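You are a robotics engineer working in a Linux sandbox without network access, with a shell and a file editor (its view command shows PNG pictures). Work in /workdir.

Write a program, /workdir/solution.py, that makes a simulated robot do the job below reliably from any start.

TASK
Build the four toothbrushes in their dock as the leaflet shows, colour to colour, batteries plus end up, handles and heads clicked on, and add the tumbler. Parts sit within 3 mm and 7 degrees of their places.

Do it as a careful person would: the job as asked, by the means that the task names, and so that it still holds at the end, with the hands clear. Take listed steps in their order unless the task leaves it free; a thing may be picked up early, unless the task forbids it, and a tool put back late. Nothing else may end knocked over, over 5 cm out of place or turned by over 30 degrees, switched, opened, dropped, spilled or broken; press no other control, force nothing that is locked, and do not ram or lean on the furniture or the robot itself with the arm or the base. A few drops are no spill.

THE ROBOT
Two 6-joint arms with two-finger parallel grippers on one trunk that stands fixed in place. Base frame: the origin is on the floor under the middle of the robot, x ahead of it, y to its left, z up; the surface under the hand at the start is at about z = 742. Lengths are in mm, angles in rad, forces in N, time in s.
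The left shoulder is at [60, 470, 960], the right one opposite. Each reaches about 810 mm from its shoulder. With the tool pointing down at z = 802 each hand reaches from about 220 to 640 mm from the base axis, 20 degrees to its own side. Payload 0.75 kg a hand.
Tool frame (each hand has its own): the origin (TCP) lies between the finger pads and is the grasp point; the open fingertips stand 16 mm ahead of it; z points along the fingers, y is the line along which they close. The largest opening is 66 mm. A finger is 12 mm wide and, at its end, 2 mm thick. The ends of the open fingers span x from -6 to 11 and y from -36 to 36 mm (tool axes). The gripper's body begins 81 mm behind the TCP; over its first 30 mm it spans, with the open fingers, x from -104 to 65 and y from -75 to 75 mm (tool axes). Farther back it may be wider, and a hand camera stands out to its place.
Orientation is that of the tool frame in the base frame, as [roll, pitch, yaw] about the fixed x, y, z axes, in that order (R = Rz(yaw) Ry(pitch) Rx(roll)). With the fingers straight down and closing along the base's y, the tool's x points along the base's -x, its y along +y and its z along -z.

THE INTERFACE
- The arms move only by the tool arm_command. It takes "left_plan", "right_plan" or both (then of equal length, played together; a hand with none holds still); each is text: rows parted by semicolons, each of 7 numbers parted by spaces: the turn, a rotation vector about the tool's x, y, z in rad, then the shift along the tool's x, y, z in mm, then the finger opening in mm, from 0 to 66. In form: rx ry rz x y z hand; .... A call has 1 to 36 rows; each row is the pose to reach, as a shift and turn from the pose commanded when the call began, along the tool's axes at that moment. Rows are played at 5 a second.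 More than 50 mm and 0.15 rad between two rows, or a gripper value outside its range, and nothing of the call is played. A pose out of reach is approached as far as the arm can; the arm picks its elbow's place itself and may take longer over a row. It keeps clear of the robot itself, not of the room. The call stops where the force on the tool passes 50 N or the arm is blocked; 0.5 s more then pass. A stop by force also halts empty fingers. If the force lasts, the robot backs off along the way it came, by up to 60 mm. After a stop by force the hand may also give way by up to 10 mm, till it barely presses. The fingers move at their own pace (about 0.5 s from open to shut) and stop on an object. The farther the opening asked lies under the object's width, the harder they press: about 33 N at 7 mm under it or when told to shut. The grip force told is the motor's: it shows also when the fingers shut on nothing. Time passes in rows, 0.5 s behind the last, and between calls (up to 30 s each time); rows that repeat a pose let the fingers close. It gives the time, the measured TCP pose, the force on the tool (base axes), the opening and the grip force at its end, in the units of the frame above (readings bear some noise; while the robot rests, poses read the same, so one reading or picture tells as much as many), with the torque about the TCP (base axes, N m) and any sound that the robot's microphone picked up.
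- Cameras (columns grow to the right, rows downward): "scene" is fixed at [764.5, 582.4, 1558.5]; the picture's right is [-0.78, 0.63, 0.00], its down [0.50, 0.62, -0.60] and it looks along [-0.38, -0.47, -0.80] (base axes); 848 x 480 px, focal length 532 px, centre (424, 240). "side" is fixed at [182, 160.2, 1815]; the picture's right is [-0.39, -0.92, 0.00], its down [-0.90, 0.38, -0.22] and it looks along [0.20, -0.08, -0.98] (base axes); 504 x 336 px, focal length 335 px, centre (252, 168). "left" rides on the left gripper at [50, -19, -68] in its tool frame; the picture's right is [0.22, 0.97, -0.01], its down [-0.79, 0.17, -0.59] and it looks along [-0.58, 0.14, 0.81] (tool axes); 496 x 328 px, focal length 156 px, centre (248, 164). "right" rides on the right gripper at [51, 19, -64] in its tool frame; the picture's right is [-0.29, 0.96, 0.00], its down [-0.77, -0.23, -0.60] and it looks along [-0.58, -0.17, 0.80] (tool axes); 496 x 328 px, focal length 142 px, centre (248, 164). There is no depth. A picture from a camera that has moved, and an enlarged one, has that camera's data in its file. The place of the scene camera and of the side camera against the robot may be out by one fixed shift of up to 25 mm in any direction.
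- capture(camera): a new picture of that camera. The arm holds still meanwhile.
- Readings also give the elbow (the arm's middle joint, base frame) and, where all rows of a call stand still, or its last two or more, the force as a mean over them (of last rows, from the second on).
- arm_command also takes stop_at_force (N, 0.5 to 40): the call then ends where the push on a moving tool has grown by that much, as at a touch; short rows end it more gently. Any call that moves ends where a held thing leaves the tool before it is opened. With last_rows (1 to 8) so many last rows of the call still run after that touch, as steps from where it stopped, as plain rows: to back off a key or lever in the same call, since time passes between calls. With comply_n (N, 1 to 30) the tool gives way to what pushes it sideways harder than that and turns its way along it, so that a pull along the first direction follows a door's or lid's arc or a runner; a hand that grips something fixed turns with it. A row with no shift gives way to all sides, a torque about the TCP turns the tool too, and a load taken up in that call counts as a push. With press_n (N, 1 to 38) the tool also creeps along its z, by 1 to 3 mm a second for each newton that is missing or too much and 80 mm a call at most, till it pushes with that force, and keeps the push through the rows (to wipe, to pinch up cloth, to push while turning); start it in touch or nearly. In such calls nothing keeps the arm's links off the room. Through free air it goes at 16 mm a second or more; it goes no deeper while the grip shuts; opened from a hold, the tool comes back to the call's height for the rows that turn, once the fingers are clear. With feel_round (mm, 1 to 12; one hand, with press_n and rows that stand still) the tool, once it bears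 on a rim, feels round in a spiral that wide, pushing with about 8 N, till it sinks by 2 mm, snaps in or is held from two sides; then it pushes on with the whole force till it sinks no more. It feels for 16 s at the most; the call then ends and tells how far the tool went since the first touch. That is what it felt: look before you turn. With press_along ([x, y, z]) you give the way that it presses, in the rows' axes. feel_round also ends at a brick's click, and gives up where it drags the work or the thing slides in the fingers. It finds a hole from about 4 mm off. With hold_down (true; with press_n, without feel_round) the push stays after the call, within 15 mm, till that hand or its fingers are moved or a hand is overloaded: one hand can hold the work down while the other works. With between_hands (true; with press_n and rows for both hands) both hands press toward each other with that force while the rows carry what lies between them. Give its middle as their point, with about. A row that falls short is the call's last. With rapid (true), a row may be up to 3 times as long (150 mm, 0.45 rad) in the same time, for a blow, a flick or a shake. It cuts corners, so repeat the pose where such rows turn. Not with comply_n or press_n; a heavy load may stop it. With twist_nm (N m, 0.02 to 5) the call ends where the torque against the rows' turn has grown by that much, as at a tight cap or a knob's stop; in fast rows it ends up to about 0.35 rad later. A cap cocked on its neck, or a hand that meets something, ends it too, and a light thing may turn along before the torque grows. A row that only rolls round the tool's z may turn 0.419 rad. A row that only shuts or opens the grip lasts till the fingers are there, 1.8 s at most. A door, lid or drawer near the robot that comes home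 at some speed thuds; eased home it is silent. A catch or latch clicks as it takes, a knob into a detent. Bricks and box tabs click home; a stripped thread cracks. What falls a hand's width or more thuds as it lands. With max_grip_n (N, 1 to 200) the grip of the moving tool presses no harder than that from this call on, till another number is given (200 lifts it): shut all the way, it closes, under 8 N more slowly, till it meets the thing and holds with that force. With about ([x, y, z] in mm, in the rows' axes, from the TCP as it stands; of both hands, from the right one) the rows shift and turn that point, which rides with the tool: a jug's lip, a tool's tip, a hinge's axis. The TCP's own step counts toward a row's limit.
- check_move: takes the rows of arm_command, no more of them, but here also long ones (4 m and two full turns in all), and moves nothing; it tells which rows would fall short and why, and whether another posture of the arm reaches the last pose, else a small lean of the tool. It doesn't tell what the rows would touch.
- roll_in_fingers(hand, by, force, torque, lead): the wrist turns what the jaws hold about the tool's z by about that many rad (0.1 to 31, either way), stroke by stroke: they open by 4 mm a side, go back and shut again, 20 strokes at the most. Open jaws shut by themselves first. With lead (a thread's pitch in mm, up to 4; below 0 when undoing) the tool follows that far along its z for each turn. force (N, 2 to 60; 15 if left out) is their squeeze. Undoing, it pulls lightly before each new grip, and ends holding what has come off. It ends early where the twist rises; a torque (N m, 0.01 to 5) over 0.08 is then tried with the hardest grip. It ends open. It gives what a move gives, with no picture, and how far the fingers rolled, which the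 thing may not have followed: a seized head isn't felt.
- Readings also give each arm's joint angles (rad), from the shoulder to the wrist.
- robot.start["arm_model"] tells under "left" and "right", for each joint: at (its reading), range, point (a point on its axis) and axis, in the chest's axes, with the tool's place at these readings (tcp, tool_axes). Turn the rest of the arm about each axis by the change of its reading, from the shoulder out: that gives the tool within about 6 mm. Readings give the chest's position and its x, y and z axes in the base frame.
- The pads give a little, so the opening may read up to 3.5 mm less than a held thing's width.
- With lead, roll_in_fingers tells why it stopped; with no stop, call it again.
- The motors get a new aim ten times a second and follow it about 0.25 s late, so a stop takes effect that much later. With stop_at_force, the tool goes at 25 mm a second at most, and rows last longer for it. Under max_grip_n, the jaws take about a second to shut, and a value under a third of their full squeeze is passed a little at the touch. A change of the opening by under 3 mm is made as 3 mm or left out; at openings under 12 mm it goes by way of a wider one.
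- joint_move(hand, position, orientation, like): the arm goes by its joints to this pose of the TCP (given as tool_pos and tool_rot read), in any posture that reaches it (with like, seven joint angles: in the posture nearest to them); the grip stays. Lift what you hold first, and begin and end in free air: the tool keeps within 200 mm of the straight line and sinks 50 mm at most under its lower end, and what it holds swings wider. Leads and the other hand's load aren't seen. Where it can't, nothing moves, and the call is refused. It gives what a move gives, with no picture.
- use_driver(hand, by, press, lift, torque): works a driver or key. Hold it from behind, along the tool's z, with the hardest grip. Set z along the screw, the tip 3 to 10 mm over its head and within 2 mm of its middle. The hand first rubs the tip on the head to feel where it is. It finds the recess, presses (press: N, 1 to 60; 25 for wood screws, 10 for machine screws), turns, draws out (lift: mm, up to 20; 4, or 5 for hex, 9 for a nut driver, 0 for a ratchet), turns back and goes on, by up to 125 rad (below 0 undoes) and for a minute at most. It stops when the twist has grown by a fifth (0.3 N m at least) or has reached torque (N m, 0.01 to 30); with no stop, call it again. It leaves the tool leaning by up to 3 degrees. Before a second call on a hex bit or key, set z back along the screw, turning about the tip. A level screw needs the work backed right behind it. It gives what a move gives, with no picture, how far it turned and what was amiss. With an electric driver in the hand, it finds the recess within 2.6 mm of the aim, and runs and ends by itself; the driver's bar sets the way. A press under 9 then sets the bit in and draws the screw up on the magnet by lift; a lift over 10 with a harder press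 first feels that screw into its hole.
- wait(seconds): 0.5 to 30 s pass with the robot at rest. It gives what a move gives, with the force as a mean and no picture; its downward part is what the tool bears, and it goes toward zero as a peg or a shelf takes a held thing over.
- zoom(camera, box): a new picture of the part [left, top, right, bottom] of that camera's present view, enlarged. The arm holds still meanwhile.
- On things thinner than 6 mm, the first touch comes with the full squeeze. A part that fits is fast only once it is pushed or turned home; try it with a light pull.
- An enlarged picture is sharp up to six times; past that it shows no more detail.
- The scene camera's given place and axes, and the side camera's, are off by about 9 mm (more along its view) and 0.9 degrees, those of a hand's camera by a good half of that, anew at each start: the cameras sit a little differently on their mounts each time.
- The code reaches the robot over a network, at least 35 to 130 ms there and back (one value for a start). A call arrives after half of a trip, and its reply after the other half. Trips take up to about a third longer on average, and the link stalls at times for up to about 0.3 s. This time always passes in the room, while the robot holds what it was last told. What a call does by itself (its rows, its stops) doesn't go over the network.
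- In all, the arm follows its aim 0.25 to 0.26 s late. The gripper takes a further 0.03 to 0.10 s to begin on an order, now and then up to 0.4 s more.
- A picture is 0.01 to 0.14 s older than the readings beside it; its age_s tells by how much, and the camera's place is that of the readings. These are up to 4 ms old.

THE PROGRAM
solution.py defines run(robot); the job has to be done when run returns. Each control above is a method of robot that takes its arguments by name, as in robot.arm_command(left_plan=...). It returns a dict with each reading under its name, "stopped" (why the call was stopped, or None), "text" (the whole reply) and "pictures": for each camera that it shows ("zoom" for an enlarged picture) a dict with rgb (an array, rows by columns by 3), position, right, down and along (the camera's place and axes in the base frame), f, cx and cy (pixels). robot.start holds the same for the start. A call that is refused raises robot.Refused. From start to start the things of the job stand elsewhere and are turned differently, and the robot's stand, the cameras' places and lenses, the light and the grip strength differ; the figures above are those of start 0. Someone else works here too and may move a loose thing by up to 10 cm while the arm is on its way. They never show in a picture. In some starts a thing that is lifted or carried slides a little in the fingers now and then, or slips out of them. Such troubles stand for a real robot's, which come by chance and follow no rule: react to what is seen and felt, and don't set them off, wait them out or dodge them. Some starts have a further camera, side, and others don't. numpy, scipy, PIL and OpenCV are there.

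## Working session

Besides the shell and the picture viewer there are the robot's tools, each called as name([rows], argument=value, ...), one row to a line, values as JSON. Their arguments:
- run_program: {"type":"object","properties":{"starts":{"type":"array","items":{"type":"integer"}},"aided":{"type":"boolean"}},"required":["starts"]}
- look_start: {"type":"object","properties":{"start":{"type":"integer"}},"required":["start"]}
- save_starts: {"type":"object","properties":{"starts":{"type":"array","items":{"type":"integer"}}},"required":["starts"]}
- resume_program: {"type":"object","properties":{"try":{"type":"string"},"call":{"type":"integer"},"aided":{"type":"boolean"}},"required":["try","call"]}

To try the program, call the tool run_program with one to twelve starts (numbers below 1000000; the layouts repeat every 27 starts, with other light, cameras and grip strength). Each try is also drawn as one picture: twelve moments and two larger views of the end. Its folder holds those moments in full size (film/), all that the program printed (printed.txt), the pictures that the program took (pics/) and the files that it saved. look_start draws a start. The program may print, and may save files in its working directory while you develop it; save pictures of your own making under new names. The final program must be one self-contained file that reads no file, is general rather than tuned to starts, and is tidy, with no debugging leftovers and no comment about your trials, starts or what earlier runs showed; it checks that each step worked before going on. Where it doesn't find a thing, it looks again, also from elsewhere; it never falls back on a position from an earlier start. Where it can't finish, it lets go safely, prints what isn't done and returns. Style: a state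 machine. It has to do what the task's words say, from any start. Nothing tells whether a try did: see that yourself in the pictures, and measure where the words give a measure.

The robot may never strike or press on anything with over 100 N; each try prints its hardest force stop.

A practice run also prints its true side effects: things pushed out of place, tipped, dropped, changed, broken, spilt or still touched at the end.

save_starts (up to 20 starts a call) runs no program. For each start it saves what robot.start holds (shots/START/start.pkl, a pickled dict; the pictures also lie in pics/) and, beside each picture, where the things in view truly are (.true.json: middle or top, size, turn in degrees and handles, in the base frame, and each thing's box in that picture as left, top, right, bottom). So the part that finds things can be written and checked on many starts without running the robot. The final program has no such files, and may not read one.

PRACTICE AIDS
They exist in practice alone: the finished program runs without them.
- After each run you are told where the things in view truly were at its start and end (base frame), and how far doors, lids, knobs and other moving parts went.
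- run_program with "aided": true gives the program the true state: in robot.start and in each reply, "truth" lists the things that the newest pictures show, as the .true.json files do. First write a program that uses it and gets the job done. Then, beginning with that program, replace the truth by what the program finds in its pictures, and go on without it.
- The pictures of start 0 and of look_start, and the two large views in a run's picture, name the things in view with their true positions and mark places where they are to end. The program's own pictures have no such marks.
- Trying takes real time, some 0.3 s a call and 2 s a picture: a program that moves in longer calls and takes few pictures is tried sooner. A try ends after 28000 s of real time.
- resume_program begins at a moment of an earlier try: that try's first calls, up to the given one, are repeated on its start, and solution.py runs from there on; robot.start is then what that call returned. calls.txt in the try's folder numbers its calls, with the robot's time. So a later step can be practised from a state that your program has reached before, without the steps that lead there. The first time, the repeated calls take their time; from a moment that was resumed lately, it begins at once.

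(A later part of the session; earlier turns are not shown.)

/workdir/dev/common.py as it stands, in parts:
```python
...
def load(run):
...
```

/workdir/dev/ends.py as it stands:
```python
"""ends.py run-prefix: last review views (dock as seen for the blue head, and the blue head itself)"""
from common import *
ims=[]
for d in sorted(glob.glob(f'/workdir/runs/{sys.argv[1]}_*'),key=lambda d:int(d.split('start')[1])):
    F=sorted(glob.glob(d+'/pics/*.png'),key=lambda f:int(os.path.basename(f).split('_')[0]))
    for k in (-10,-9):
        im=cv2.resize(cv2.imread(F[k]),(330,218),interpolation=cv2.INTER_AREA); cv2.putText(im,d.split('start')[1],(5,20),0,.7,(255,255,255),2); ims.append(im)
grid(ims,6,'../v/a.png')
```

run_program(starts=[77,78,79,80,82,95,96,97,98,99,100,148])

```text
start 77: the program ran to its end; ended at 1056 s after 719 calls; force stops 0; side effects: none; picture: runs/041_start77/film.png
truly, at the start (base frame, mm): toothbrush dock middle [399.0, 80.0, 766.0], turned -93.0 degrees; orange battery barrel middle [236.0, 187.0, 771.0], turned 89.0 degrees; battery middle [522.0, 199.0, 774.0], turned 155.0 degrees; green battery barrel middle [345.0, 393.0, 771.0], turned -175.0 degrees; battery middle [233.0, 122.0, 774.0], turned -137.0 degrees; purple battery barrel middle [547.0, 447.0, 771.0], turned 93.0 degrees; battery middle [409.0, 316.0, 774.0], turned -85.0 degrees; blue battery barrel middle [554.0, 507.0, 771.0], turned 38.0 degrees; battery middle [288.0, 199.0, 774.0], turned -177.0 degrees; rinsing tumbler middle [538.0, 108.0, 786.0], turned 135.0 degrees; orange motor handle middle [348.0, -366.0, 761.0], turned -52.0 degrees; orange brush head middle [212.0, -219.0, 797.0], turned -102.0 degrees; green motor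 handle middle [463.0, -333.0, 761.0], turned 95.0 degrees; green brush head middle [240.0, -311.0, 797.0], turned -106.0 degrees; purple motor handle middle [466.0, -194.0, 761.0], turned -152.0 degrees; purple brush head middle [237.0, -260.0, 797.0], turned -79.0 degrees
truly, at the end (base frame, mm): toothbrush dock middle [399.0, 80.0, 766.0], turned -93.0 degrees; orange battery barrel middle [405.0, 186.0, 786.0], turned -166.0 degrees; battery middle [396.0, 35.0, 797.0], turned 142.0 degrees; green battery barrel middle [402.0, 136.0, 786.0], turned -131.0 degrees; battery middle [399.0, 86.0, 797.0], turned -178.0 degrees; purple battery barrel middle [399.0, 87.0, 786.0], turned 31.0 degrees; battery middle [405.0, 186.0, 797.0], turned -102.0 degrees; blue battery barrel middle [396.0, 35.0, 786.0], turned 21.0 degrees; battery middle [403.0, 136.0, 797.0], turned 157.0 degrees; rinsing tumbler middle [393.0, -23.0, 801.0], turned -129.0 degrees; orange motor handle middle [405.0, 186.0, 846.0], turned -133.0 degrees; orange brush head middle [403.0, 186.0, 910.0], turned -94.0 degrees; green motor handle middle [402.0, 136.0, 846.0], turned -148.0 degrees; green brush head middle [401.0, 136.0, 910.0], turned -94.0 degrees; purple motor handle middle [399.0, 87.0, 846.0], turned -82.0 degrees; purple brush head middle [398.0, 87.0, 910.0], turned -92.0 degrees
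All four toothbrushes and the tumbler are in the dock.

start 78: the program ran to its end; ended at 1184 s after 809 calls; force stops 0; side effects: none; picture: runs/041_start78/film.png
truly, at the start (base frame, mm): toothbrush dock middle [466.0, 91.0, 762.0], turned -90.0 degrees; orange battery barrel middle [565.0, 155.0, 767.0], turned -46.0 degrees; battery middle [657.0, 439.0, 770.0], turned -169.0 degrees; green battery barrel middle [601.0, 335.0, 767.0], turned 172.0 degrees; battery middle [493.0, 354.0, 770.0], turned 13.0 degrees; purple battery barrel middle [363.0, 238.0, 767.0], turned -88.0 degrees; battery middle [655.0, 478.0, 770.0], turned 68.0 degrees; blue battery barrel middle [333.0, 313.0, 767.0], turned -125.0 degrees; battery middle [504.0, 424.0, 770.0], turned 77.0 degrees; rinsing tumbler middle [557.0, 93.0, 782.0], turned -21.0 degrees; orange motor handle middle [561.0, -203.0, 757.0], turned 71.0 degrees; orange brush head middle [292.0, -173.0, 792.0], turned -99.0 degrees; green motor handle middle [605.0, -391.0, 757.0], turned 5.0 degrees; green brush head middle [285.0, -297.0, 792.0], turned -131.0 degrees; purple motor handle middle [413.0, -150.0, 757.0], turned 77.0 degrees; purple brush head middle [281.0, -253.0, 792.0], turned -122.0 degrees
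truly, at the end (base frame, mm): toothbrush dock middle [466.0, 91.0, 762.0], turned -90.0 degrees; orange battery barrel middle [465.0, 196.0, 782.0], turned -61.0 degrees; battery middle [466.0, 146.0, 793.0], turned 67.0 degrees; green battery barrel middle [466.0, 146.0, 782.0], turned 146.0 degrees; purple battery barrel middle [466.0, 97.0, 782.0], turned -164.0 degrees; battery middle [465.0, 197.0, 793.0], turned 11.0 degrees; blue battery barrel middle [466.0, 47.0, 782.0], turned 120.0 degrees; rinsing tumbler middle [466.0, -11.0, 797.0], turned 73.0 degrees; orange motor handle middle [465.0, 196.0, 841.0], turned -75.0 degrees; orange brush head middle [464.0, 196.0, 904.0], turned -90.0 degrees; green motor handle middle [466.0, 146.0, 841.0], turned -137.0 degrees; green brush head middle [464.0, 147.0, 904.0], turned -90.0 degrees; purple motor handle middle [466.0, 97.0, 841.0], turned -79.0 degrees; purple brush head middle [464.0, 97.0, 904.0], turned -90.0 degrees; blue motor handle middle [466.0, 47.0, 841.0], turned 175.0 degrees; blue brush head middle [464.0, 47.0, 904.0], turned -94.0 degrees
All four toothbrushes and the tumbler are in the dock.

start 79: the program ran to its end; ended at 1167 s after 779 calls; force stops 0; side effects: none; picture: runs/041_start79/film.png
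truly, at the start (base frame, mm): toothbrush dock middle [409.0, -126.0, 750.0], turned -98.0 degrees; orange battery barrel middle [414.0, 278.0, 756.0], turned 116.0 degrees; battery middle [354.0, 318.0, 759.0], turned 50.0 degrees; green battery barrel middle [533.0, 39.0, 756.0], turned 25.0 degrees; battery middle [541.0, 267.0, 759.0], turned 88.0 degrees; purple battery barrel middle [642.0, 97.0, 756.0], turned 88.0 degrees; battery middle [507.0, 134.0, 759.0], turned -108.0 degrees; blue battery barrel middle [334.0, 91.0, 756.0], turned -137.0 degrees; battery middle [399.0, 128.0, 759.0], turned -157.0 degrees; rinsing tumbler middle [604.0, -91.0, 772.0], turned 33.0 degrees; orange motor handle middle [591.0, -360.0, 745.0], turned 153.0 degrees; orange brush head middle [261.0, -337.0, 783.0], turned -91.0 degrees; green motor handle middle [518.0, -162.0, 745.0], turned 66.0 degrees; green brush head middle [231.0, -432.0, 783.0], turned -110.0 degrees; purple motor handle middle [520.0, -469.0, 745.0], turned 35.0 degrees; purple brush head middle [256.0, -394.0, 783.0], turned -86.0 degrees
truly, at the end (base frame, mm): toothbrush dock middle [410.0, -126.0, 750.0], turned -97.0 degrees; orange battery barrel middle [425.0, -13.0, 772.0], turned 163.0 degrees; battery middle [411.0, -120.0, 784.0], turned 133.0 degrees; green battery barrel middle [419.0, -67.0, 772.0], turned 6.0 degrees; purple battery barrel middle [411.0, -120.0, 772.0], turned 23.0 degrees; battery middle [425.0, -13.0, 784.0], turned -173.0 degrees; blue battery barrel middle [404.0, -174.0, 772.0], turned -121.0 degrees; battery middle [404.0, -174.0, 784.0], turned 83.0 degrees; rinsing tumbler middle [396.0, -237.0, 788.0], turned 72.0 degrees; orange motor handle middle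 [425.0, -13.0, 837.0], turned -176.0 degrees; orange brush head middle [423.0, -13.0, 905.0], turned -96.0 degrees; green motor handle middle [419.0, -67.0, 837.0], turned 169.0 degrees; green brush head middle [417.0, -67.0, 905.0], turned -97.0 degrees; purple motor handle middle [411.0, -120.0, 837.0], turned 155.0 degrees; purple brush head middle [409.0, -119.0, 905.0], turned -96.0 degrees; blue motor handle middle [404.0, -174.0, 837.0], turned -34.0 degrees
Setback: the left arm did not get where it was sent
All four toothbrushes and the tumbler are in the dock.

start 80: the program ran to its end; ended at 941 s after 695 calls; force stops 0; side effects: none; picture: runs/041_start80/film.png
truly, at the start (base frame, mm): toothbrush dock middle [439.0, -121.0, 751.0], turned -22.0 degrees; orange battery barrel middle [464.0, 119.0, 756.0], turned -114.0 degrees; battery middle [583.0, 220.0, 759.0], turned 75.0 degrees; green battery barrel middle [452.0, 6.0, 756.0], turned 117.0 degrees; battery middle [547.0, 90.0, 759.0], turned 82.0 degrees; purple battery barrel middle [412.0, 221.0, 756.0], turned -98.0 degrees; battery middle [599.0, 158.0, 759.0], turned 140.0 degrees; blue battery barrel middle [588.0, 451.0, 756.0], turned 99.0 degrees; battery middle [307.0, 340.0, 759.0], turned -7.0 degrees; rinsing tumbler middle [600.0, -40.0, 771.0], turned -69.0 degrees; orange motor handle middle [360.0, -491.0, 746.0], turned -160.0 degrees; orange brush head middle [286.0, -238.0, 781.0], turned -93.0 degrees; green motor handle middle [483.0, -385.0, 746.0], turned 145.0 degrees; green brush head middle [267.0, -311.0, 781.0], turned -81.0 degrees; purple motor handle middle [534.0, -270.0, 746.0], turned 78.0 degrees; purple brush head middle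 [284.0, -283.0, 781.0], turned -102.0 degrees
truly, at the end (base frame, mm): toothbrush dock middle [439.0, -121.0, 751.0], turned -22.0 degrees; orange battery barrel middle [340.0, -81.0, 771.0], turned -85.0 degrees; battery middle [387.0, -100.0, 782.0], turned 10.0 degrees; green battery barrel middle [387.0, -100.0, 771.0], turned 68.0 degrees; battery middle [480.0, -137.0, 782.0], turned 15.0 degrees; purple battery barrel middle [434.0, -119.0, 771.0], turned 169.0 degrees; battery middle [434.0, -119.0, 782.0], turned 151.0 degrees; blue battery barrel middle [480.0, -137.0, 771.0], turned -24.0 degrees; battery middle [340.0, -81.0, 782.0], turned -117.0 degrees; rinsing tumbler middle [535.0, -159.0, 786.0], turned -44.0 degrees; orange motor handle middle [340.0, -81.0, 831.0], turned 162.0 degrees; orange brush head middle [339.0, -83.0, 894.0], turned -22.0 degrees; green motor handle middle [387.0, -100.0, 831.0], turned 155.0 degrees; green brush head middle [386.0, -101.0, 894.0], turned -21.0 degrees; purple motor handle middle [433.0, -119.0, 831.0], turned -160.0 degrees; purple brush head middle [433.0, -120.0, 894.0], turned -22.0 degrees
All four toothbrushes and the tumbler are in the dock.

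start 82: the program ran to its end; ended at 1098 s after 720 calls; force stops 0; side effects: none; picture: runs/041_start82/film.png
truly, at the start (base frame, mm): toothbrush dock middle [385.0, -59.0, 758.0], turned -103.0 degrees; orange battery barrel middle [466.0, 140.0, 763.0], turned 57.0 degrees; battery middle [388.0, 187.0, 766.0], turned 1.0 degrees; green battery barrel middle [351.0, 410.0, 763.0], turned 35.0 degrees; battery middle [629.0, 255.0, 766.0], turned -106.0 degrees; purple battery barrel middle [378.0, 327.0, 763.0], turned 49.0 degrees; battery middle [563.0, -4.0, 766.0], turned 174.0 degrees; blue battery barrel middle [483.0, 365.0, 763.0], turned -37.0 degrees; battery middle [336.0, 171.0, 766.0], turned -38.0 degrees; rinsing tumbler middle [524.0, -229.0, 778.0], turned 101.0 degrees; orange motor handle middle [441.0, -537.0, 754.0], turned -52.0 degrees; orange brush head middle [286.0, -325.0, 788.0], turned -62.0 degrees; green motor handle middle [605.0, -351.0, 754.0], turned -92.0 degrees; green brush head middle [269.0, -291.0, 788.0], turned -58.0 degrees; purple motor handle middle [517.0, -116.0, 754.0], turned 81.0 degrees; purple brush head middle [347.0, -356.0, 788.0], turned -65.0 degrees
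truly, at the end (base frame, mm): toothbrush dock middle [384.0, -58.0, 758.0], turned -103.0 degrees; orange battery barrel middle [408.0, 43.0, 778.0], turned -55.0 degrees; battery middle [397.0, -6.0, 789.0], turned -68.0 degrees; green battery barrel middle [397.0, -6.0, 778.0], turned -135.0 degrees; battery middle [375.0, -100.0, 789.0], turned -167.0 degrees; purple battery barrel middle [386.0, -53.0, 778.0], turned -78.0 degrees; battery middle [386.0, -53.0, 789.0], turned 122.0 degrees; blue battery barrel middle [375.0, -100.0, 778.0], turned -137.0 degrees; rinsing tumbler middle [361.0, -156.0, 793.0], turned -94.0 degrees; orange motor handle middle [408.0, 43.0, 837.0], turned 179.0 degrees; orange brush head middle [406.0, 43.0, 899.0], turned -102.0 degrees; green motor handle middle [397.0, -6.0, 837.0], turned 81.0 degrees; green brush head middle [395.0, -5.0, 899.0], turned -104.0 degrees; purple motor handle middle [386.0, -53.0, 837.0], turned 171.0 degrees; purple brush head middle [384.0, -53.0, 899.0], turned -104.0 degrees; blue motor handle middle [375.0, -100.0, 837.0], turned 170.0 degrees
All four toothbrushes and the tumbler are in the dock.

start 95: the program ran to its end; ended at 1159 s after 760 calls; force stops 0; side effects: none; picture: runs/041_start95/film.png
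truly, at the start (base frame, mm): toothbrush dock middle [348.0, 173.0, 754.0], turned -79.0 degrees; orange battery barrel middle [184.0, 615.0, 759.0], turned -153.0 degrees; battery middle [388.0, 659.0, 762.0], turned -108.0 degrees; green battery barrel middle [571.0, 230.0, 759.0], turned -96.0 degrees; battery middle [282.0, 126.0, 762.0], turned -177.0 degrees; purple battery barrel middle [318.0, 560.0, 759.0], turned -32.0 degrees; battery middle [234.0, 199.0, 762.0], turned -139.0 degrees; blue battery barrel middle [492.0, 191.0, 759.0], turned -61.0 degrees; battery middle [369.0, 364.0, 762.0], turned 178.0 degrees; rinsing tumbler middle [444.0, 244.0, 775.0], turned -77.0 degrees; orange motor handle middle [489.0, -27.0, 748.0], turned -100.0 degrees; orange brush head middle [267.0, -100.0, 785.0], turned -66.0 degrees; green motor handle middle [454.0, -251.0, 748.0], turned 164.0 degrees; green brush head middle [263.0, -70.0, 785.0], turned -61.0 degrees; purple motor handle middle [385.0, -58.0, 748.0], turned -3.0 degrees; purple brush head middle [249.0, 8.0, 785.0], turned -40.0 degrees
truly, at the end (base frame, mm): toothbrush dock middle [348.0, 173.0, 754.0], turned -79.0 degrees; orange battery barrel middle [326.0, 284.0, 776.0], turned 150.0 degrees; battery middle [326.0, 284.0, 787.0], turned -154.0 degrees; green battery barrel middle [337.0, 232.0, 776.0], turned -158.0 degrees; battery middle [358.0, 125.0, 787.0], turned 153.0 degrees; purple battery barrel middle [347.0, 178.0, 776.0], turned 72.0 degrees; battery middle [347.0, 179.0, 787.0], turned -54.0 degrees; blue battery barrel middle [358.0, 126.0, 776.0], turned 136.0 degrees; rinsing tumbler middle [370.0, 63.0, 792.0], turned 124.0 degrees; orange motor handle middle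 [326.0, 284.0, 840.0], turned 52.0 degrees; orange brush head middle [325.0, 284.0, 909.0], turned -81.0 degrees; green motor handle middle [337.0, 232.0, 840.0], turned -113.0 degrees; green brush head middle [335.0, 232.0, 909.0], turned -80.0 degrees; purple motor handle middle [347.0, 178.0, 840.0], turned -166.0 degrees; purple brush head middle [345.0, 178.0, 909.0], turned -80.0 degrees; blue motor handle middle [358.0, 126.0, 840.0], turned -158.0 degrees
Setback: the left arm stopped: out of reach
Setback: the left arm stopped: out of reach
Setback: the tumbler is not seen where it was
All four toothbrushes and the tumbler are in the dock.

start 96: the program ran to its end; ended at 1307 s after 860 calls; force stops 0; side effects: none; picture: runs/041_start96/film.png
truly, at the start (base frame, mm): toothbrush dock middle [404.0, 73.0, 763.0], turned -108.0 degrees; orange battery barrel middle [642.0, 461.0, 768.0], turned -2.0 degrees; battery middle [660.0, 413.0, 771.0], turned -120.0 degrees; green battery barrel middle [626.0, 249.0, 768.0], turned 59.0 degrees; battery middle [396.0, 547.0, 771.0], turned -154.0 degrees; purple battery barrel middle [395.0, 343.0, 768.0], turned -76.0 degrees; battery middle [261.0, 153.0, 771.0], turned 93.0 degrees; blue battery barrel middle [670.0, 316.0, 768.0], turned -35.0 degrees; battery middle [550.0, 97.0, 771.0], turned 27.0 degrees; rinsing tumbler middle [562.0, 13.0, 784.0], turned 148.0 degrees; orange motor handle middle [677.0, -263.0, 757.0], turned -89.0 degrees; orange brush head middle [314.0, -290.0, 794.0], turned -84.0 degrees; green motor handle middle [397.0, -447.0, 757.0], turned -168.0 degrees; green brush head middle [304.0, -189.0, 794.0], turned -84.0 degrees; purple motor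 handle middle [430.0, -317.0, 757.0], turned 50.0 degrees; purple brush head middle [309.0, -240.0, 794.0], turned -84.0 degrees
truly, at the end (base frame, mm): toothbrush dock middle [404.0, 73.0, 763.0], turned -108.0 degrees; orange battery barrel middle [440.0, 180.0, 784.0], turned -46.0 degrees; battery middle [389.0, 29.0, 796.0], turned -120.0 degrees; green battery barrel middle [423.0, 129.0, 784.0], turned -37.0 degrees; battery middle [440.0, 180.0, 796.0], turned -172.0 degrees; purple battery barrel middle [406.0, 80.0, 784.0], turned -110.0 degrees; battery middle [423.0, 130.0, 796.0], turned 67.0 degrees; blue battery barrel middle [389.0, 29.0, 784.0], turned -47.0 degrees; rinsing tumbler middle [369.0, -30.0, 800.0], turned -161.0 degrees; orange motor handle middle [440.0, 180.0, 848.0], turned 71.0 degrees; orange brush head middle [438.0, 180.0, 916.0], turned -109.0 degrees; green motor handle middle [423.0, 129.0, 848.0], turned -151.0 degrees; green brush head middle [421.0, 130.0, 916.0], turned -108.0 degrees; purple motor handle middle [406.0, 80.0, 848.0], turned -98.0 degrees; purple brush head middle [404.0, 80.0, 916.0], turned -108.0 degrees; blue motor handle middle [389.0, 29.0, 848.0], turned -66.0 degrees
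All four toothbrushes and the tumbler are in the dock.

start 97: the program ran to its end; ended at 1313 s after 826 calls; force stops 0; side effects: none; picture: runs/041_start97/film.png
truly, at the start (base frame, mm): toothbrush dock middle [436.0, 36.0, 756.0], turned -93.0 degrees; orange battery barrel middle [356.0, 54.0, 761.0], turned 164.0 degrees; battery middle [562.0, 149.0, 764.0], turned 4.0 degrees; green battery barrel middle [630.0, 88.0, 761.0], turned -113.0 degrees; battery middle [555.0, 407.0, 764.0], turned -41.0 degrees; purple battery barrel middle [603.0, 25.0, 761.0], turned 76.0 degrees; battery middle [354.0, 240.0, 764.0], turned 175.0 degrees; blue battery barrel middle [623.0, 180.0, 761.0], turned 173.0 degrees; battery middle [467.0, 399.0, 764.0], turned -6.0 degrees; rinsing tumbler middle [528.0, -105.0, 776.0], turned -13.0 degrees; orange motor handle middle [544.0, -284.0, 751.0], turned -27.0 degrees; orange brush head middle [241.0, -381.0, 786.0], turned -109.0 degrees; green motor handle middle [375.0, -174.0, 751.0], turned -129.0 degrees; green brush head middle [253.0, -258.0, 786.0], turned -87.0 degrees; purple motor handle middle [556.0, 18.0, 751.0], turned -13.0 degrees; purple brush head middle [259.0, -303.0, 786.0], turned -125.0 degrees
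truly, at the end (base frame, mm): toothbrush dock middle [435.0, 38.0, 756.0], turned -93.0 degrees; orange battery barrel middle [442.0, 144.0, 777.0], turned 143.0 degrees; battery middle [436.0, 44.0, 787.0], turned -25.0 degrees; green battery barrel middle [439.0, 94.0, 777.0], turned 144.0 degrees; battery middle [442.0, 143.0, 787.0], turned -64.0 degrees; purple battery barrel middle [436.0, 43.0, 777.0], turned -4.0 degrees; battery middle [439.0, 94.0, 787.0], turned 160.0 degrees; blue battery barrel middle [433.0, -7.0, 777.0], turned 150.0 degrees; rinsing tumbler middle [429.0, -66.0, 792.0], turned -1.0 degrees; orange motor handle middle [442.0, 144.0, 837.0], turned 91.0 degrees; orange brush head middle [440.0, 144.0, 901.0], turned -95.0 degrees; green motor handle middle [439.0, 94.0, 837.0], turned -156.0 degrees; green brush head middle [437.0, 94.0, 901.0], turned -94.0 degrees; purple motor handle middle [436.0, 43.0, 837.0], turned -135.0 degrees; purple brush head middle [434.0, 43.0, 902.0], turned -93.0 degrees; blue motor handle middle [433.0, -7.0, 837.0], turned -171.0 degrees
All four toothbrushes and the tumbler are in the dock.

start 98: the program ran to its end; ended at 1165 s after 746 calls; force stops 0; side effects: none; picture: runs/041_start98/film.png
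truly, at the start (base frame, mm): toothbrush dock middle [353.0, -70.0, 750.0], turned 98.0 degrees; orange battery barrel middle [482.0, 56.0, 756.0], turned 22.0 degrees; battery middle [529.0, 120.0, 759.0], turned -62.0 degrees; green battery barrel middle [543.0, 228.0, 756.0], turned -173.0 degrees; battery middle [331.0, 313.0, 759.0], turned 9.0 degrees; purple battery barrel middle [308.0, 143.0, 756.0], turned -71.0 degrees; battery middle [532.0, -150.0, 759.0], turned 115.0 degrees; blue battery barrel middle [324.0, 362.0, 756.0], turned 65.0 degrees; battery middle [463.0, -59.0, 759.0], turned -68.0 degrees; rinsing tumbler middle [536.0, 329.0, 772.0], turned -140.0 degrees; orange motor handle middle [547.0, 9.0, 745.0], turned -156.0 degrees; orange brush head middle [230.0, -482.0, 782.0], turned -94.0 degrees; green motor handle middle [536.0, -356.0, 745.0], turned 164.0 degrees; green brush head middle [237.0, -390.0, 782.0], turned -94.0 degrees; purple motor handle middle [476.0, -211.0, 745.0], turned -163.0 degrees; purple brush head middle [233.0, -436.0, 782.0], turned -94.0 degrees
truly, at the end (base frame, mm): toothbrush dock middle [353.0, -70.0, 750.0], turned 98.0 degrees; orange battery barrel middle [368.0, -188.0, 773.0], turned 116.0 degrees; battery middle [361.0, -132.0, 785.0], turned -65.0 degrees; green battery barrel middle [361.0, -132.0, 773.0], turned 96.0 degrees; purple battery barrel middle [354.0, -77.0, 773.0], turned 16.0 degrees; battery middle [346.0, -21.0, 785.0], turned 147.0 degrees; blue battery barrel middle [346.0, -21.0, 773.0], turned -84.0 degrees; battery middle [354.0, -76.0, 785.0], turned -59.0 degrees; rinsing tumbler middle [338.0, 44.0, 790.0], turned -105.0 degrees; orange motor handle middle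 [368.0, -188.0, 840.0], turned -49.0 degrees; orange brush head middle [371.0, -188.0, 911.0], turned 96.0 degrees; green motor handle middle [361.0, -132.0, 840.0], turned -64.0 degrees; green brush head middle [363.0, -132.0, 911.0], turned 96.0 degrees; purple motor handle middle [354.0, -77.0, 840.0], turned -34.0 degrees; purple brush head middle [356.0, -77.0, 912.0], turned 96.0 degrees; blue motor handle middle [346.0, -21.0, 840.0], turned -42.0 degrees
All four toothbrushes and the tumbler are in the dock.

start 99: the program ran to its end; ended at 1191 s after 799 calls; force stops 0; side effects: none; picture: runs/041_start99/film.png
truly, at the start (base frame, mm): toothbrush dock middle [400.0, -54.0, 749.0], turned -103.0 degrees; orange battery barrel middle [510.0, 3.0, 754.0], turned 151.0 degrees; battery middle [620.0, 151.0, 757.0], turned -91.0 degrees; green battery barrel middle [612.0, 392.0, 754.0], turned -131.0 degrees; battery middle [497.0, 268.0, 757.0], turned 13.0 degrees; purple battery barrel middle [662.0, 193.0, 754.0], turned -82.0 degrees; battery middle [347.0, 358.0, 757.0], turned -173.0 degrees; blue battery barrel middle [474.0, 393.0, 754.0], turned -146.0 degrees; battery middle [495.0, -57.0, 757.0], turned -6.0 degrees; rinsing tumbler middle [484.0, -117.0, 769.0], turned 51.0 degrees; orange motor handle middle [429.0, -528.0, 745.0], turned -23.0 degrees; orange brush head middle [294.0, -410.0, 779.0], turned -139.0 degrees; green motor handle middle [444.0, -404.0, 745.0], turned -160.0 degrees; green brush head middle [328.0, -377.0, 779.0], turned -129.0 degrees; purple motor handle middle [572.0, 56.0, 745.0], turned 174.0 degrees; purple brush head middle [314.0, -339.0, 779.0], turned -88.0 degrees
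truly, at the end (base frame, mm): toothbrush dock middle [400.0, -52.0, 749.0], turned -103.0 degrees; orange battery barrel middle [423.0, 49.0, 769.0], turned 122.0 degrees; battery middle [412.0, 1.0, 779.0], turned -147.0 degrees; green battery barrel middle [412.0, 1.0, 769.0], turned 127.0 degrees; battery middle [401.0, -47.0, 780.0], turned -105.0 degrees; purple battery barrel middle [401.0, -47.0, 769.0], turned -112.0 degrees; battery middle [391.0, -94.0, 779.0], turned 19.0 degrees; blue battery barrel middle [391.0, -94.0, 769.0], turned 118.0 degrees; battery middle [422.0, 48.0, 780.0], turned 67.0 degrees; rinsing tumbler middle [378.0, -150.0, 784.0], turned 61.0 degrees; orange motor handle middle [423.0, 49.0, 827.0], turned 177.0 degrees; orange brush head middle [421.0, 49.0, 889.0], turned -102.0 degrees; green motor handle middle [412.0, 1.0, 827.0], turned 180.0 degrees; green brush head middle [410.0, 1.0, 889.0], turned -102.0 degrees; purple motor handle middle [401.0, -47.0, 827.0], turned 139.0 degrees; purple brush head middle [399.0, -46.0, 889.0], turned -104.0 degrees
All four toothbrushes and the tumbler are in the dock.

start 100: the program ran to its end; ended at 1055 s after 752 calls; force stops 0; side effects: none; picture: runs/041_start100/film.png
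truly, at the start (base frame, mm): toothbrush dock middle [399.0, -65.0, 764.0], turned -88.0 degrees; orange battery barrel middle [309.0, -162.0, 768.0], turned 75.0 degrees; battery middle [317.0, 218.0, 771.0], turned 29.0 degrees; green battery barrel middle [402.0, 350.0, 768.0], turned 20.0 degrees; battery middle [514.0, 54.0, 771.0], turned -39.0 degrees; purple battery barrel middle [238.0, 253.0, 768.0], turned -147.0 degrees; battery middle [525.0, 169.0, 771.0], turned 117.0 degrees; blue battery barrel middle [349.0, 317.0, 768.0], turned -138.0 degrees; battery middle [369.0, 404.0, 771.0], turned 100.0 degrees; rinsing tumbler middle [485.0, -17.0, 783.0], turned 163.0 degrees; orange motor handle middle [387.0, -402.0, 759.0], turned -13.0 degrees; orange brush head middle [247.0, -395.0, 794.0], turned -97.0 degrees; green motor handle middle [696.0, -357.0, 759.0], turned -120.0 degrees; green brush head middle [262.0, -442.0, 794.0], turned -49.0 degrees; purple motor handle middle [407.0, -523.0, 759.0], turned 142.0 degrees; purple brush head middle [235.0, -337.0, 794.0], turned -86.0 degrees
truly, at the end (base frame, mm): toothbrush dock middle [399.0, -64.0, 764.0], turned -88.0 degrees; orange battery barrel middle [395.0, 39.0, 783.0], turned 167.0 degrees; green battery barrel middle [396.0, -9.0, 783.0], turned -90.0 degrees; purple battery barrel middle [398.0, -58.0, 783.0], turned -71.0 degrees; blue battery barrel middle [401.0, -107.0, 783.0], turned 25.0 degrees; battery middle [395.0, 39.0, 794.0], turned 52.0 degrees; rinsing tumbler middle [402.0, -165.0, 798.0], turned 173.0 degrees; orange motor handle middle [395.0, 39.0, 842.0], turned -165.0 degrees; orange brush head middle [393.0, 40.0, 904.0], turned -87.0 degrees; green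 motor handle middle [396.0, -9.0, 842.0], turned -152.0 degrees; green brush head middle [395.0, -9.0, 904.0], turned -87.0 degrees; purple motor handle middle [398.0, -58.0, 842.0], turned 164.0 degrees; purple brush head middle [397.0, -59.0, 904.0], turned -87.0 degrees; blue motor handle middle [401.0, -107.0, 842.0], turned -40.0 degrees; blue brush head middle [399.0, -107.0, 904.0], turned -89.0 degrees; peg board middle [256.0, -358.0, 761.0], turned -76.0 degrees
All four toothbrushes and the tumbler are in the dock.

start 148: the program ran to its end; ended at 1279 s after 821 calls; force stops 0; side effects: none; picture: runs/041_start148/film.png
truly, at the start (base frame, mm): toothbrush dock middle [460.0, 63.0, 755.0], turned -83.0 degrees; orange battery barrel middle [338.0, 291.0, 760.0], turned -152.0 degrees; battery middle [379.0, 264.0, 763.0], turned 2.0 degrees; green battery barrel middle [544.0, 548.0, 760.0], turned 117.0 degrees; battery middle [380.0, 424.0, 763.0], turned 67.0 degrees; purple battery barrel middle [420.0, 512.0, 760.0], turned 145.0 degrees; battery middle [555.0, 201.0, 763.0], turned 170.0 degrees; blue battery barrel middle [657.0, 434.0, 760.0], turned 6.0 degrees; battery middle [304.0, 405.0, 763.0], turned 86.0 degrees; rinsing tumbler middle [607.0, 150.0, 776.0], turned -114.0 degrees; orange motor handle middle [641.0, -13.0, 749.0], turned -15.0 degrees; orange brush head middle [415.0, -216.0, 787.0], turned -104.0 degrees; green motor handle middle [598.0, -232.0, 749.0], turned 39.0 degrees; green brush head middle [454.0, -190.0, 787.0], turned -112.0 degrees; purple motor handle middle [548.0, -432.0, 749.0], turned -103.0 degrees; purple brush head middle [386.0, -303.0, 787.0], turned -109.0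 degrees
truly, at the end (base frame, mm): toothbrush dock middle [460.0, 63.0, 755.0], turned -83.0 degrees; orange battery barrel middle [447.0, 175.0, 776.0], turned 179.0 degrees; battery middle [465.0, 16.0, 787.0], turned -85.0 degrees; green battery barrel middle [453.0, 122.0, 776.0], turned 38.0 degrees; purple battery barrel middle [460.0, 70.0, 776.0], turned 9.0 degrees; battery middle [460.0, 69.0, 787.0], turned 134.0 degrees; blue battery barrel middle [466.0, 16.0, 776.0], turned -66.0 degrees; battery middle [447.0, 176.0, 787.0], turned 163.0 degrees; rinsing tumbler middle [473.0, -46.0, 792.0], turned -165.0 degrees; orange motor handle middle [447.0, 175.0, 840.0], turned 109.0 degrees; orange brush head middle [445.0, 175.0, 908.0], turned -84.0 degrees; green motor handle middle [453.0, 122.0, 840.0], turned -140.0 degrees; green brush head middle [452.0, 122.0, 908.0], turned -84.0 degrees; purple motor handle middle [460.0, 70.0, 840.0], turned -163.0 degrees; purple brush head middle [458.0, 69.0, 907.0], turned -84.0 degrees; blue motor handle middle [466.0, 16.0, 840.0], turned -148.0 degrees
All four toothbrushes and the tumbler are in the dock.
```

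```bash
cd /workdir/dev && python ends.py 041 && python - <<'EOF'
import cv2
im=cv2.imread('/workdir/v/a.png'); cv2.imwrite('/workdir/v/a.png',cv2.resize(im,None,fx=.75,fy=.75,interpolation=cv2.INTER_AREA))
EOF
cd .. && python dev/build.py && sed -n '/def travel/,$p' src/e_room.py
```

```text
    def travel(self, arm, goal):
        """Take an arm to a posture, over whatever is in the way."""
        best, best_margin = None, -np.inf
        for attempt in range(120):
            corners = np.array([arm.q, goal])
            if attempt:
                vias = corners + min(attempt / 25, 1.0) * self.random.uniform(
                    (-0.1, -0.8, -0.3, -0.2, -0.3, -0.2), (0.1, 0.0, 0.6, 0.2, 0.5, 0.2), (2, 6))
                vias = np.clip(vias, arm.kin.low + 0.06, arm.kin.high - 0.06)
                vias[:, 2] = np.maximum(vias[:, 2], corners[:, 2].min())
                vias[:, 4] = np.clip(vias[:, 4], 0.3, 1.95)
                corners = np.array([arm.q, *vias, goal])
            path = np.vstack([arm.q, paced(arm, corners, 20.0)])
            free = self.clearance(arm, path, arm.gap)
            way = np.r_[0, np.cumsum(np.abs(np.diff(path, axis=0)) @ (500, 500, 350, 150, 200, 80))]
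            needed = np.minimum(np.minimum(free[0] + 0.06 * way, free[-1] + 0.06 * (way[-1] - way)), 28)
            margin = (free - needed).min()
            if margin > best_margin:
                best, best_margin = corners, margin
                touches = free.min() < min(free[0] - 1, free[-1] - 1, 8)
            if best_margin > -3 and not touches:
                break
        if touches:
            raise Setback(f"the {arm.side} arm finds no free way")
        arm.in_step &= arm.moves < 8
        arm.follow(paced(arm, best))

    def back_off(self, arm):
        """Lift a hand until it is clear of everything."""
        for _ in range(4):
            if self.clearance(arm, arm.q[None], arm.gap)[0] < 15:
                arm.glide(raised(arm.tool, 25), free=False)

    def park(self, arm):
        if np.abs(arm.q - PARKED).max() > 0.1:
            self.travel(arm, PARKED)

    def engage(self, arm):
        """Only one arm works at a time."""
        for other in self.arms:
            if other is not arm:
                self.park(other)
        self.working = arm

    def in_the_way(self, eyes, target, margin, but):
        """A cost, up to 3, for things that stand within a margin of each line of sight to a point."""
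        spheres = self.spheres(but)
        offset = target - spheres[:, :3]
        before = unit(target - eyes) @ offset.T
        aside = np.sqrt(np.maximum((offset ** 2).sum(1) - before ** 2, 0)) - spheres[:, 3]
        in_front = (before > 5) & (before < np.linalg.norm(target - eyes, axis=1, keepdims=True))
        return np.clip((margin - aside) / 8, 0, 3).max(1, where=in_front, initial=0)

    def viewpoints(self, arm, target, distance, elevation, bearing=(-np.pi, np.pi), but=()):
        """Postures that show a point past the fingertips, each with a cost.

        Distance, elevation (degrees) and bearing of the line of sight are given as ranges.
        """
        distance, elevation, bearing, roll = (
            self.random.uniform(*span, 900)
            for span in (distance, np.radians(elevation), bearing, (-np.pi, np.pi)))
        R = axis_rot(2, bearing) @ axis_rot(1, np.pi / 2 + elevation) @ axis_rot(2, roll)
        eyes = target - distance[:, None] * R[:, :, 2]
        q = arm.joints_for(pose(R @ axis_rot(0, -0.5), eyes) @ inverse(arm.mount))
        cost = awkwardness(arm, q) + self.in_the_way(eyes, target, 20.0, but)
        usable = np.flatnonzero(np.isfinite(cost))[:250]
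        if len(usable):
            usable = usable[self.clearance(arm, q[usable], arm.gap) > 22]
        return q[usable], cost[usable]

    def view_from(self, arm, target, *ranges, **options):
        """Go to the nearest good viewpoint; tells whether there was one."""
        self.engage(arm)
        q, cost = self.viewpoints(arm, np.asarray(target, float), *ranges, **options)
        if len(q):
            self.travel(arm, q[np.argmin(cost + 0.4 * np.linalg.norm(q - arm.q, axis=1))])
        return len(q) > 0

    def views_around(self, arm, target, distance, elevation, but):
        """Go to up to three viewpoints on different sides of a point, one after the other."""
        bearing = (-np.pi, np.pi)
        for _ in range(3):
            if (self.view_from(arm, target, distance, elevation, bearing, but)
                    or self.view_from(arm, target, (distance[0], 360), (25, 75), but=but)):
                yield
                sight = target - apply(arm.tool, arm.mount[:3, 3])
                bearing = math.atan2(sight[1], sight[0]) + np.array([0.8, 2 * np.pi - 0.8])

    def nearest_arm(self, point):
        return min(self.arms, key=lambda arm: np.linalg.norm(arm.kin.shoulder - point))
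```

View /workdir/v/a.png

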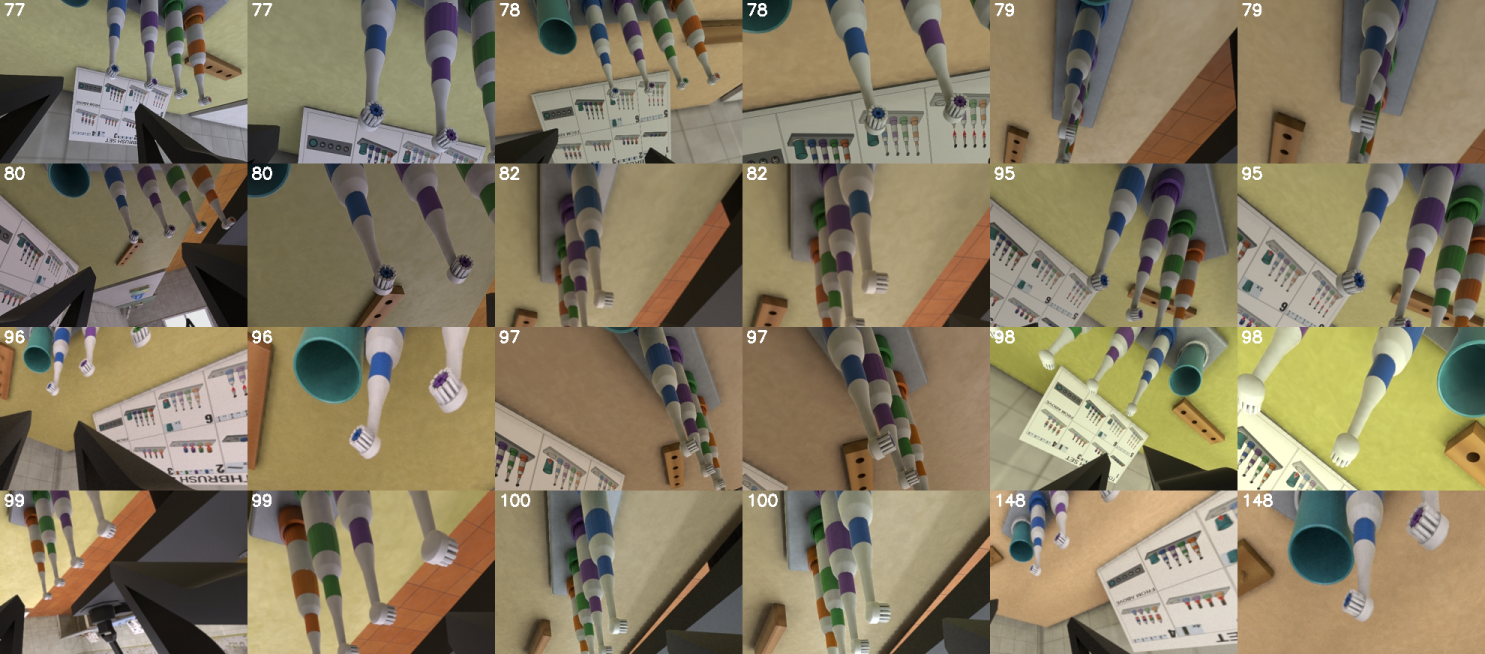

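run_program(starts=[79,95], aided=true)

```text
start 79: the program ran to its end; ended at 1094 s after 785 calls; force stops 0; side effects: none; picture: runs/042_start79/film.png
truly, at the start (base frame, mm): toothbrush dock middle [409.0, -126.0, 750.0], turned -98.0 degrees; orange battery barrel middle [414.0, 278.0, 756.0], turned 116.0 degrees; battery middle [354.0, 318.0, 759.0], turned 50.0 degrees; green battery barrel middle [533.0, 39.0, 756.0], turned 25.0 degrees; battery middle [541.0, 267.0, 759.0], turned 88.0 degrees; purple battery barrel middle [642.0, 97.0, 756.0], turned 88.0 degrees; battery middle [507.0, 134.0, 759.0], turned -108.0 degrees; blue battery barrel middle [334.0, 91.0, 756.0], turned -137.0 degrees; battery middle [399.0, 128.0, 759.0], turned -157.0 degrees; rinsing tumbler middle [604.0, -91.0, 772.0], turned 33.0 degrees; orange motor handle middle [591.0, -360.0, 745.0], turned 153.0 degrees; orange brush head middle [261.0, -337.0, 783.0], turned -91.0 degrees; green motor handle middle [518.0, -162.0, 745.0], turned 66.0 degrees; green brush head middle [231.0, -432.0, 783.0], turned -110.0 degrees; purple motor handle middle [520.0, -469.0, 745.0], turned 35.0 degrees; purple brush head middle [256.0, -394.0, 783.0], turned -86.0 degrees
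truly, at the end (base frame, mm): toothbrush dock middle [409.0, -126.0, 750.0], turned -98.0 degrees; orange battery barrel middle [425.0, -12.0, 772.0], turned 176.0 degrees; battery middle [404.0, -174.0, 784.0], turned 152.0 degrees; green battery barrel middle [417.0, -66.0, 772.0], turned 10.0 degrees; battery middle [425.0, -13.0, 784.0], turned 115.0 degrees; purple battery barrel middle [410.0, -120.0, 772.0], turned 24.0 degrees; blue battery barrel middle [403.0, -173.0, 772.0], turned -112.0 degrees; battery middle [411.0, -120.0, 784.0], turned -97.0 degrees; rinsing tumbler middle [395.0, -236.0, 788.0], turned 102.0 degrees; orange motor handle middle [425.0, -12.0, 837.0], turned -176.0 degrees; orange brush head middle [423.0, -12.0, 905.0], turned -97.0 degrees; green motor handle middle [417.0, -66.0, 837.0], turned 169.0 degrees; green brush head middle [415.0, -66.0, 905.0], turned -96.0 degrees; purple motor handle middle [410.0, -120.0, 837.0], turned 155.0 degrees; purple brush head middle [408.0, -120.0, 905.0], turned -98.0 degrees; blue motor handle middle [403.0, -173.0, 837.0], turned -35.0 degrees
All four toothbrushes and the tumbler are in the dock.

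start 95: the program ran to its end; ended at 1186 s after 769 calls; force stops 0; side effects: none; picture: runs/042_start95/film.png
truly, at the start (base frame, mm): toothbrush dock middle [348.0, 173.0, 754.0], turned -79.0 degrees; orange battery barrel middle [184.0, 615.0, 759.0], turned -153.0 degrees; battery middle [388.0, 659.0, 762.0], turned -108.0 degrees; green battery barrel middle [571.0, 230.0, 759.0], turned -96.0 degrees; battery middle [282.0, 126.0, 762.0], turned -177.0 degrees; purple battery barrel middle [318.0, 560.0, 759.0], turned -32.0 degrees; battery middle [234.0, 199.0, 762.0], turned -139.0 degrees; blue battery barrel middle [492.0, 191.0, 759.0], turned -61.0 degrees; battery middle [369.0, 364.0, 762.0], turned 178.0 degrees; rinsing tumbler middle [444.0, 244.0, 775.0], turned -77.0 degrees; orange motor handle middle [489.0, -27.0, 748.0], turned -100.0 degrees; orange brush head middle [267.0, -100.0, 785.0], turned -66.0 degrees; green motor handle middle [454.0, -251.0, 748.0], turned 164.0 degrees; green brush head middle [263.0, -70.0, 785.0], turned -61.0 degrees; purple motor handle middle [385.0, -58.0, 748.0], turned -3.0 degrees; purple brush head middle [249.0, 8.0, 785.0], turned -40.0 degrees
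truly, at the end (base frame, mm): toothbrush dock middle [348.0, 173.0, 754.0], turned -79.0 degrees; orange battery barrel middle [327.0, 285.0, 776.0], turned 91.0 degrees; battery middle [327.0, 285.0, 787.0], turned -180.0 degrees; green battery barrel middle [337.0, 232.0, 776.0], turned -140.0 degrees; battery middle [358.0, 126.0, 787.0], turned -165.0 degrees; purple battery barrel middle [347.0, 179.0, 776.0], turned 100.0 degrees; battery middle [347.0, 179.0, 787.0], turned -55.0 degrees; blue battery barrel middle [358.0, 125.0, 776.0], turned 134.0 degrees; rinsing tumbler middle [370.0, 64.0, 792.0], turned 52.0 degrees; orange motor handle middle [327.0, 285.0, 840.0], turned 98.0 degrees; orange brush head middle [325.0, 284.0, 909.0], turned -81.0 degrees; green motor handle middle [337.0, 232.0, 840.0], turned 173.0 degrees; green brush head middle [335.0, 231.0, 909.0], turned -80.0 degrees; purple motor handle middle [347.0, 179.0, 840.0], turned -165.0 degrees; purple brush head middle [345.0, 179.0, 909.0], turned -80.0 degrees; blue motor handle middle [358.0, 125.0, 840.0], turned -157.0 degrees
Setback: the left arm stopped: out of reach
Setback: the left arm stopped: out of reach
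Setback: the left arm stopped: out of reach
All four toothbrushes and the tumbler are in the dock.
```

```bash
cd /workdir/dev && grep -B3 "SETBACK" ../runs/042_start95/trace.txt | cut -c1-150; cat > an101.py <<'EOF'
from common import *
import re
for d in sorted(glob.glob('../runs/0[2-4]*/log.pkl')):
    run=d.split('/')[2]
    log=pickle.load(open(d,'rb')); c=0; prev=None
    for n,k,r in log[1:]:
        if n.startswith('note'): continue
        c+=1
        if 'out of reach' in r['text']:
            s='left' if 'left' in str(k)[:30] else 'right'
            print(run,c,str(k).count(';')+1,prev[s+'_joint angles'],r[s+'_joint angles'],r[s+'_tool_pos'],r[s+'_ft_force']); print('   ',[l for l in r['text'].split('\n') if 'reach' in l])
        if 'time' in r: prev=r
EOF
python an101.py; sed -n '/^def awkwardness/,/^class Room/p' ../src/e_room.py; sed -n '/^class Kinematics/,$p' ../src/a_kin.py
```

```text
[202]   close orange barrel 0.99 138 0.99 [ 1.32 -2.48  1.47] -12.56
[203] STATE take orange barrel
[203] plan orange barrel end 0 side 0 grip (0, 24) lateral 0.01 cost 6.46 5.75 direct 6.46
[206] SETBACK the left arm stopped: out of reach
--
[212]   close orange barrel 0.99 138 0.99 [0.56 0.52 0.05] -15.27
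[213] STATE take orange barrel
[213] plan orange barrel end 0 side 0 grip (0, 24) lateral 0.00 cost 5.81 5.11 direct 5.81
[215] SETBACK the left arm stopped: out of reach
--
[222] STATE take orange barrel
[222] plan orange barrel end 0 side 0 grip (0, 24) lateral 0.01 cost 5.59 4.89 direct 5.59
[225]   close orange barrel 0.99 135 0.99 [ 0.09  0.24 -0.02] -18.34
[226] SETBACK the left arm stopped: out of reach
026_start14 212 12 [-0.599, 0.04, 0.0, 2.311, -0.305, 1.15, 2.084] [-0.627, 0.086, 0.0, 2.428, -0.302, 1.023, 2.892] [185.0, 622.9, 831.5] [-0.3, 0.0, 2.5]
    ["left hand out of reach, approached as far as the arm can: row 10 (row 10: the arm would meet the robot's body; short by 6.0 mm and 0.017 rad)"]
042_start95 206 7 [-0.611, -0.171, 0.0, 2.344, -0.208, 1.286, 2.873] [-0.646, 0.059, 0.0, 2.417, -0.271, 1.068, 2.939] [182.9, 621.6, 840.1] [0.9, 0.7, 3.3]
    ["left hand out of reach, approached as far as the arm can: row 4 (row 4: the arm would meet the robot's body; short by 7.0 mm and 0.017 rad)"]
042_start95 215 11 [-0.719, 0.379, 0.0, 2.032, -0.241, 1.522, 2.62] [-0.632, 0.08, 0.0, 2.429, -0.295, 1.021, 2.913] [184.5, 622.5, 831.8] [0.6, 0.3, 3.2]
    ["left hand out of reach, approached as far as the arm can: row 9 (row 9: the arm would meet the robot's body; short by 5.0 mm and 0.017 rad)"]
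042_start95 226 4 [-0.634, 0.11, 0.0, 2.421, -0.291, 1.037, 2.916] [-0.634, 0.11, 0.0, 2.421, -0.291, 1.037, 2.916] [182.0, 620.7, 828.1] [3.3, 3.6, -2.5]
    ["left hand out of reach, approached as far as the arm can: row 1 (row 1: the arm would meet the robot's body; short by 10.0 mm and 0.052 rad)"]
def awkwardness(arm, q):
    """A cost for postures near the joints' limits, at full stretch or with a straight wrist."""
    stretch = q[..., 2] + arm.offsets[2] - arm.kin.crank
    slack = arm.kin.slack(q)
    cost = (3 * np.maximum(0.35 - slack, 0) + 3 * np.maximum(0.65 - q[..., 4], 0)
            + 3 * np.maximum(0.6 - stretch, 0) + 0.1 * q[..., 3] ** 2 + 0.02 * q[..., 5] ** 2)
    fine = (slack > 0.06) & (stretch > 0.22) & (q[..., 4] > 0.25) & (q[..., 4] < 2.0)
    return np.where(fine, cost, np.inf)


def raised(T, by):
    """A tool pose moved up, but not along the line on which the fingers close."""
    return shifted(T, by * unit(UP - T[..., :3, 1] * T[..., 2:3, 1]))


def off_platform(arm, q, opening):
    """How far the robot, by its own reckoning, is from shying at its platform."""
    tool, _, joints = arm.kin.frames(q)
    points = apply(tool, np.vstack([HAND_POINTS] + [finger_corners(opening, s) for s in (-1, 1)]))
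    return np.minimum(box_distance(points, *SHUNNED).min(1), box_distance(joints[:, 3], *SHUNNED) - 50)


def near_base(arm, q):
    """How deep the hand reaches into the space around the base of its arm."""
    points = apply(arm.kin.forward(q), HAND_POINTS) - arm.kin.shoulder
    return np.maximum(-box_distance(points, *NEAR_BASE).min(1), 0)


def paced(arm, corners, step=42.0, turn=0.125):
    """Joint angles row by row through the given postures, with a gentle start and end."""
    dense = np.vstack([np.linspace(a, b, 20) for a, b in zip(corners, corners[1:])])
    T = arm.kin.forward(dense)
    moves = twist_between(T[:-1], T[1:])
    rows = np.max([np.linalg.norm(moves[:, :3], axis=1) / step,
                   np.linalg.norm(moves[:, 3:], axis=1) / turn,
                   np.abs(np.diff(dense, axis=0)).max(1) / (1.6 * turn)], 0)
    along = np.r_[0, np.cumsum(rows + 1e-9)]
    marks = [0.0]
    while marks[-1] < along[-1]:
        marks.append(marks[-1] + min(1.0, 0.3 + 0.8 * marks[-1], 0.04 + 0.5 * (along[-1] - marks[-1])))
    return np.array([np.interp(marks[1:], along, joint) for joint in dense.T]).T


def commonest(samples, spread):
    """The middle of the densest cluster of samples."""
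    near = (np.abs(samples[::len(samples) // 150, None] - samples) < spread).all(-1)
    return np.median(samples[near[near.sum(1).argmax()]], axis=0)


class Room:
class Kinematics:
    """Waist, shoulder, elbow and a ball wrist, measured from the robot's arm model."""

    def __init__(self, model, chest):
        points = np.array(model["point"])[JOINTS]
        at = np.array(model["at"])[JOINTS]
        self.low, self.high = np.array(model["range"])[JOINTS].T
        self.sign = float(np.sign(model["axis"][0][2]))
        self.shoulder = points[1] + np.round(chest)
        upper = points[2] - points[1]
        self.upper = float(np.linalg.norm(upper))
        self.crank = math.acos(upper[2] / self.upper) * np.sign(
            upper[:2] @ [math.cos(at[0]), self.sign * math.sin(at[0])]) - at[1]
        self.fore = float(np.linalg.norm(points[4] - points[2]))
        self.hand = float(np.linalg.norm(np.array(model["tcp"]) - points[4]))

    def frames(self, q):
        """Tool pose, joint axes and a point on each axis."""
        q, s = np.asarray(q, float), self.sign
        waist = axis_rot(2, s * q[..., 0])
        upper = waist @ axis_rot(1, q[..., 1] + self.crank)
        fore = waist @ axis_rot(1, q[..., 1] + q[..., 2])
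        rolled = fore @ axis_rot(2, s * q[..., 3])
        tool = rolled @ axis_rot(1, q[..., 4]) @ axis_rot(2, s * q[..., 5])
        elbow = self.shoulder + self.upper * upper[..., 2]
        wrist = elbow + self.fore * fore[..., 2]
        shoulder = np.broadcast_to(self.shoulder, elbow.shape)
        axes = np.stack([s * waist[..., 2], waist[..., 1], waist[..., 1], s * fore[..., 2],
                         rolled[..., 1], s * tool[..., 2]], -2)
        points = np.stack([shoulder, shoulder, elbow, wrist, wrist, wrist], -2)
        return pose(tool, wrist + self.hand * tool[..., 2]), axes, points

    def forward(self, q):
        return self.frames(q)[0]

    def jacobian(self, q):
        """Rows: shift of the TCP, then turn, both in base axes."""
        T, axes, points = self.frames(q)
        return np.vstack([np.cross(axes, T[:3, 3] - points).T, axes.T])

    def solve(self, T, flipped=False):
        """Joint angles for tool poses; NaN where the wrist is out of reach."""
        s = self.sign
        w = T[..., :3, 3] - self.hand * T[..., :3, 2] - self.shoulder
        heading = np.arctan2(w[..., 1], w[..., 0])
        bend = ((w ** 2).sum(-1) - self.upper ** 2 - self.fore ** 2) / (2 * self.upper * self.fore)
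        elbow = np.arccos(np.where(np.abs(bend) <= 1, bend, np.nan))
        shoulder = np.arctan2(np.hypot(w[..., 0], w[..., 1]), w[..., 2]) - np.arctan2(
            self.fore * np.sin(elbow), self.upper + self.fore * np.cos(elbow))
        fore = axis_rot(2, heading) @ axis_rot(1, shoulder + elbow)
        W = np.swapaxes(fore, -1, -2) @ T[..., :3, :3]
        f = -1.0 if flipped else 1.0
        return np.stack([s * heading, shoulder - self.crank, elbow + self.crank,
                         s * np.arctan2(f * W[..., 1, 2], f * W[..., 0, 2]),
                         f * np.arccos(np.clip(W[..., 2, 2], -1, 1)),
                         s * np.arctan2(f * W[..., 2, 1], -f * W[..., 2, 0])], -1)

    def slack(self, q):
        """How far the joints are from their limits (negative if out of range or reach)."""
        return np.nan_to_num(np.minimum(q - self.low, self.high - q), nan=-1.0).min(-1)


def read_pose(reply, side):
    return pose(Rotation.from_euler("xyz", reply[side + "_tool_rot"]).as_matrix(),
                reply[side + "_tool_pos"])
def trace(*a): pass  # DEV
```

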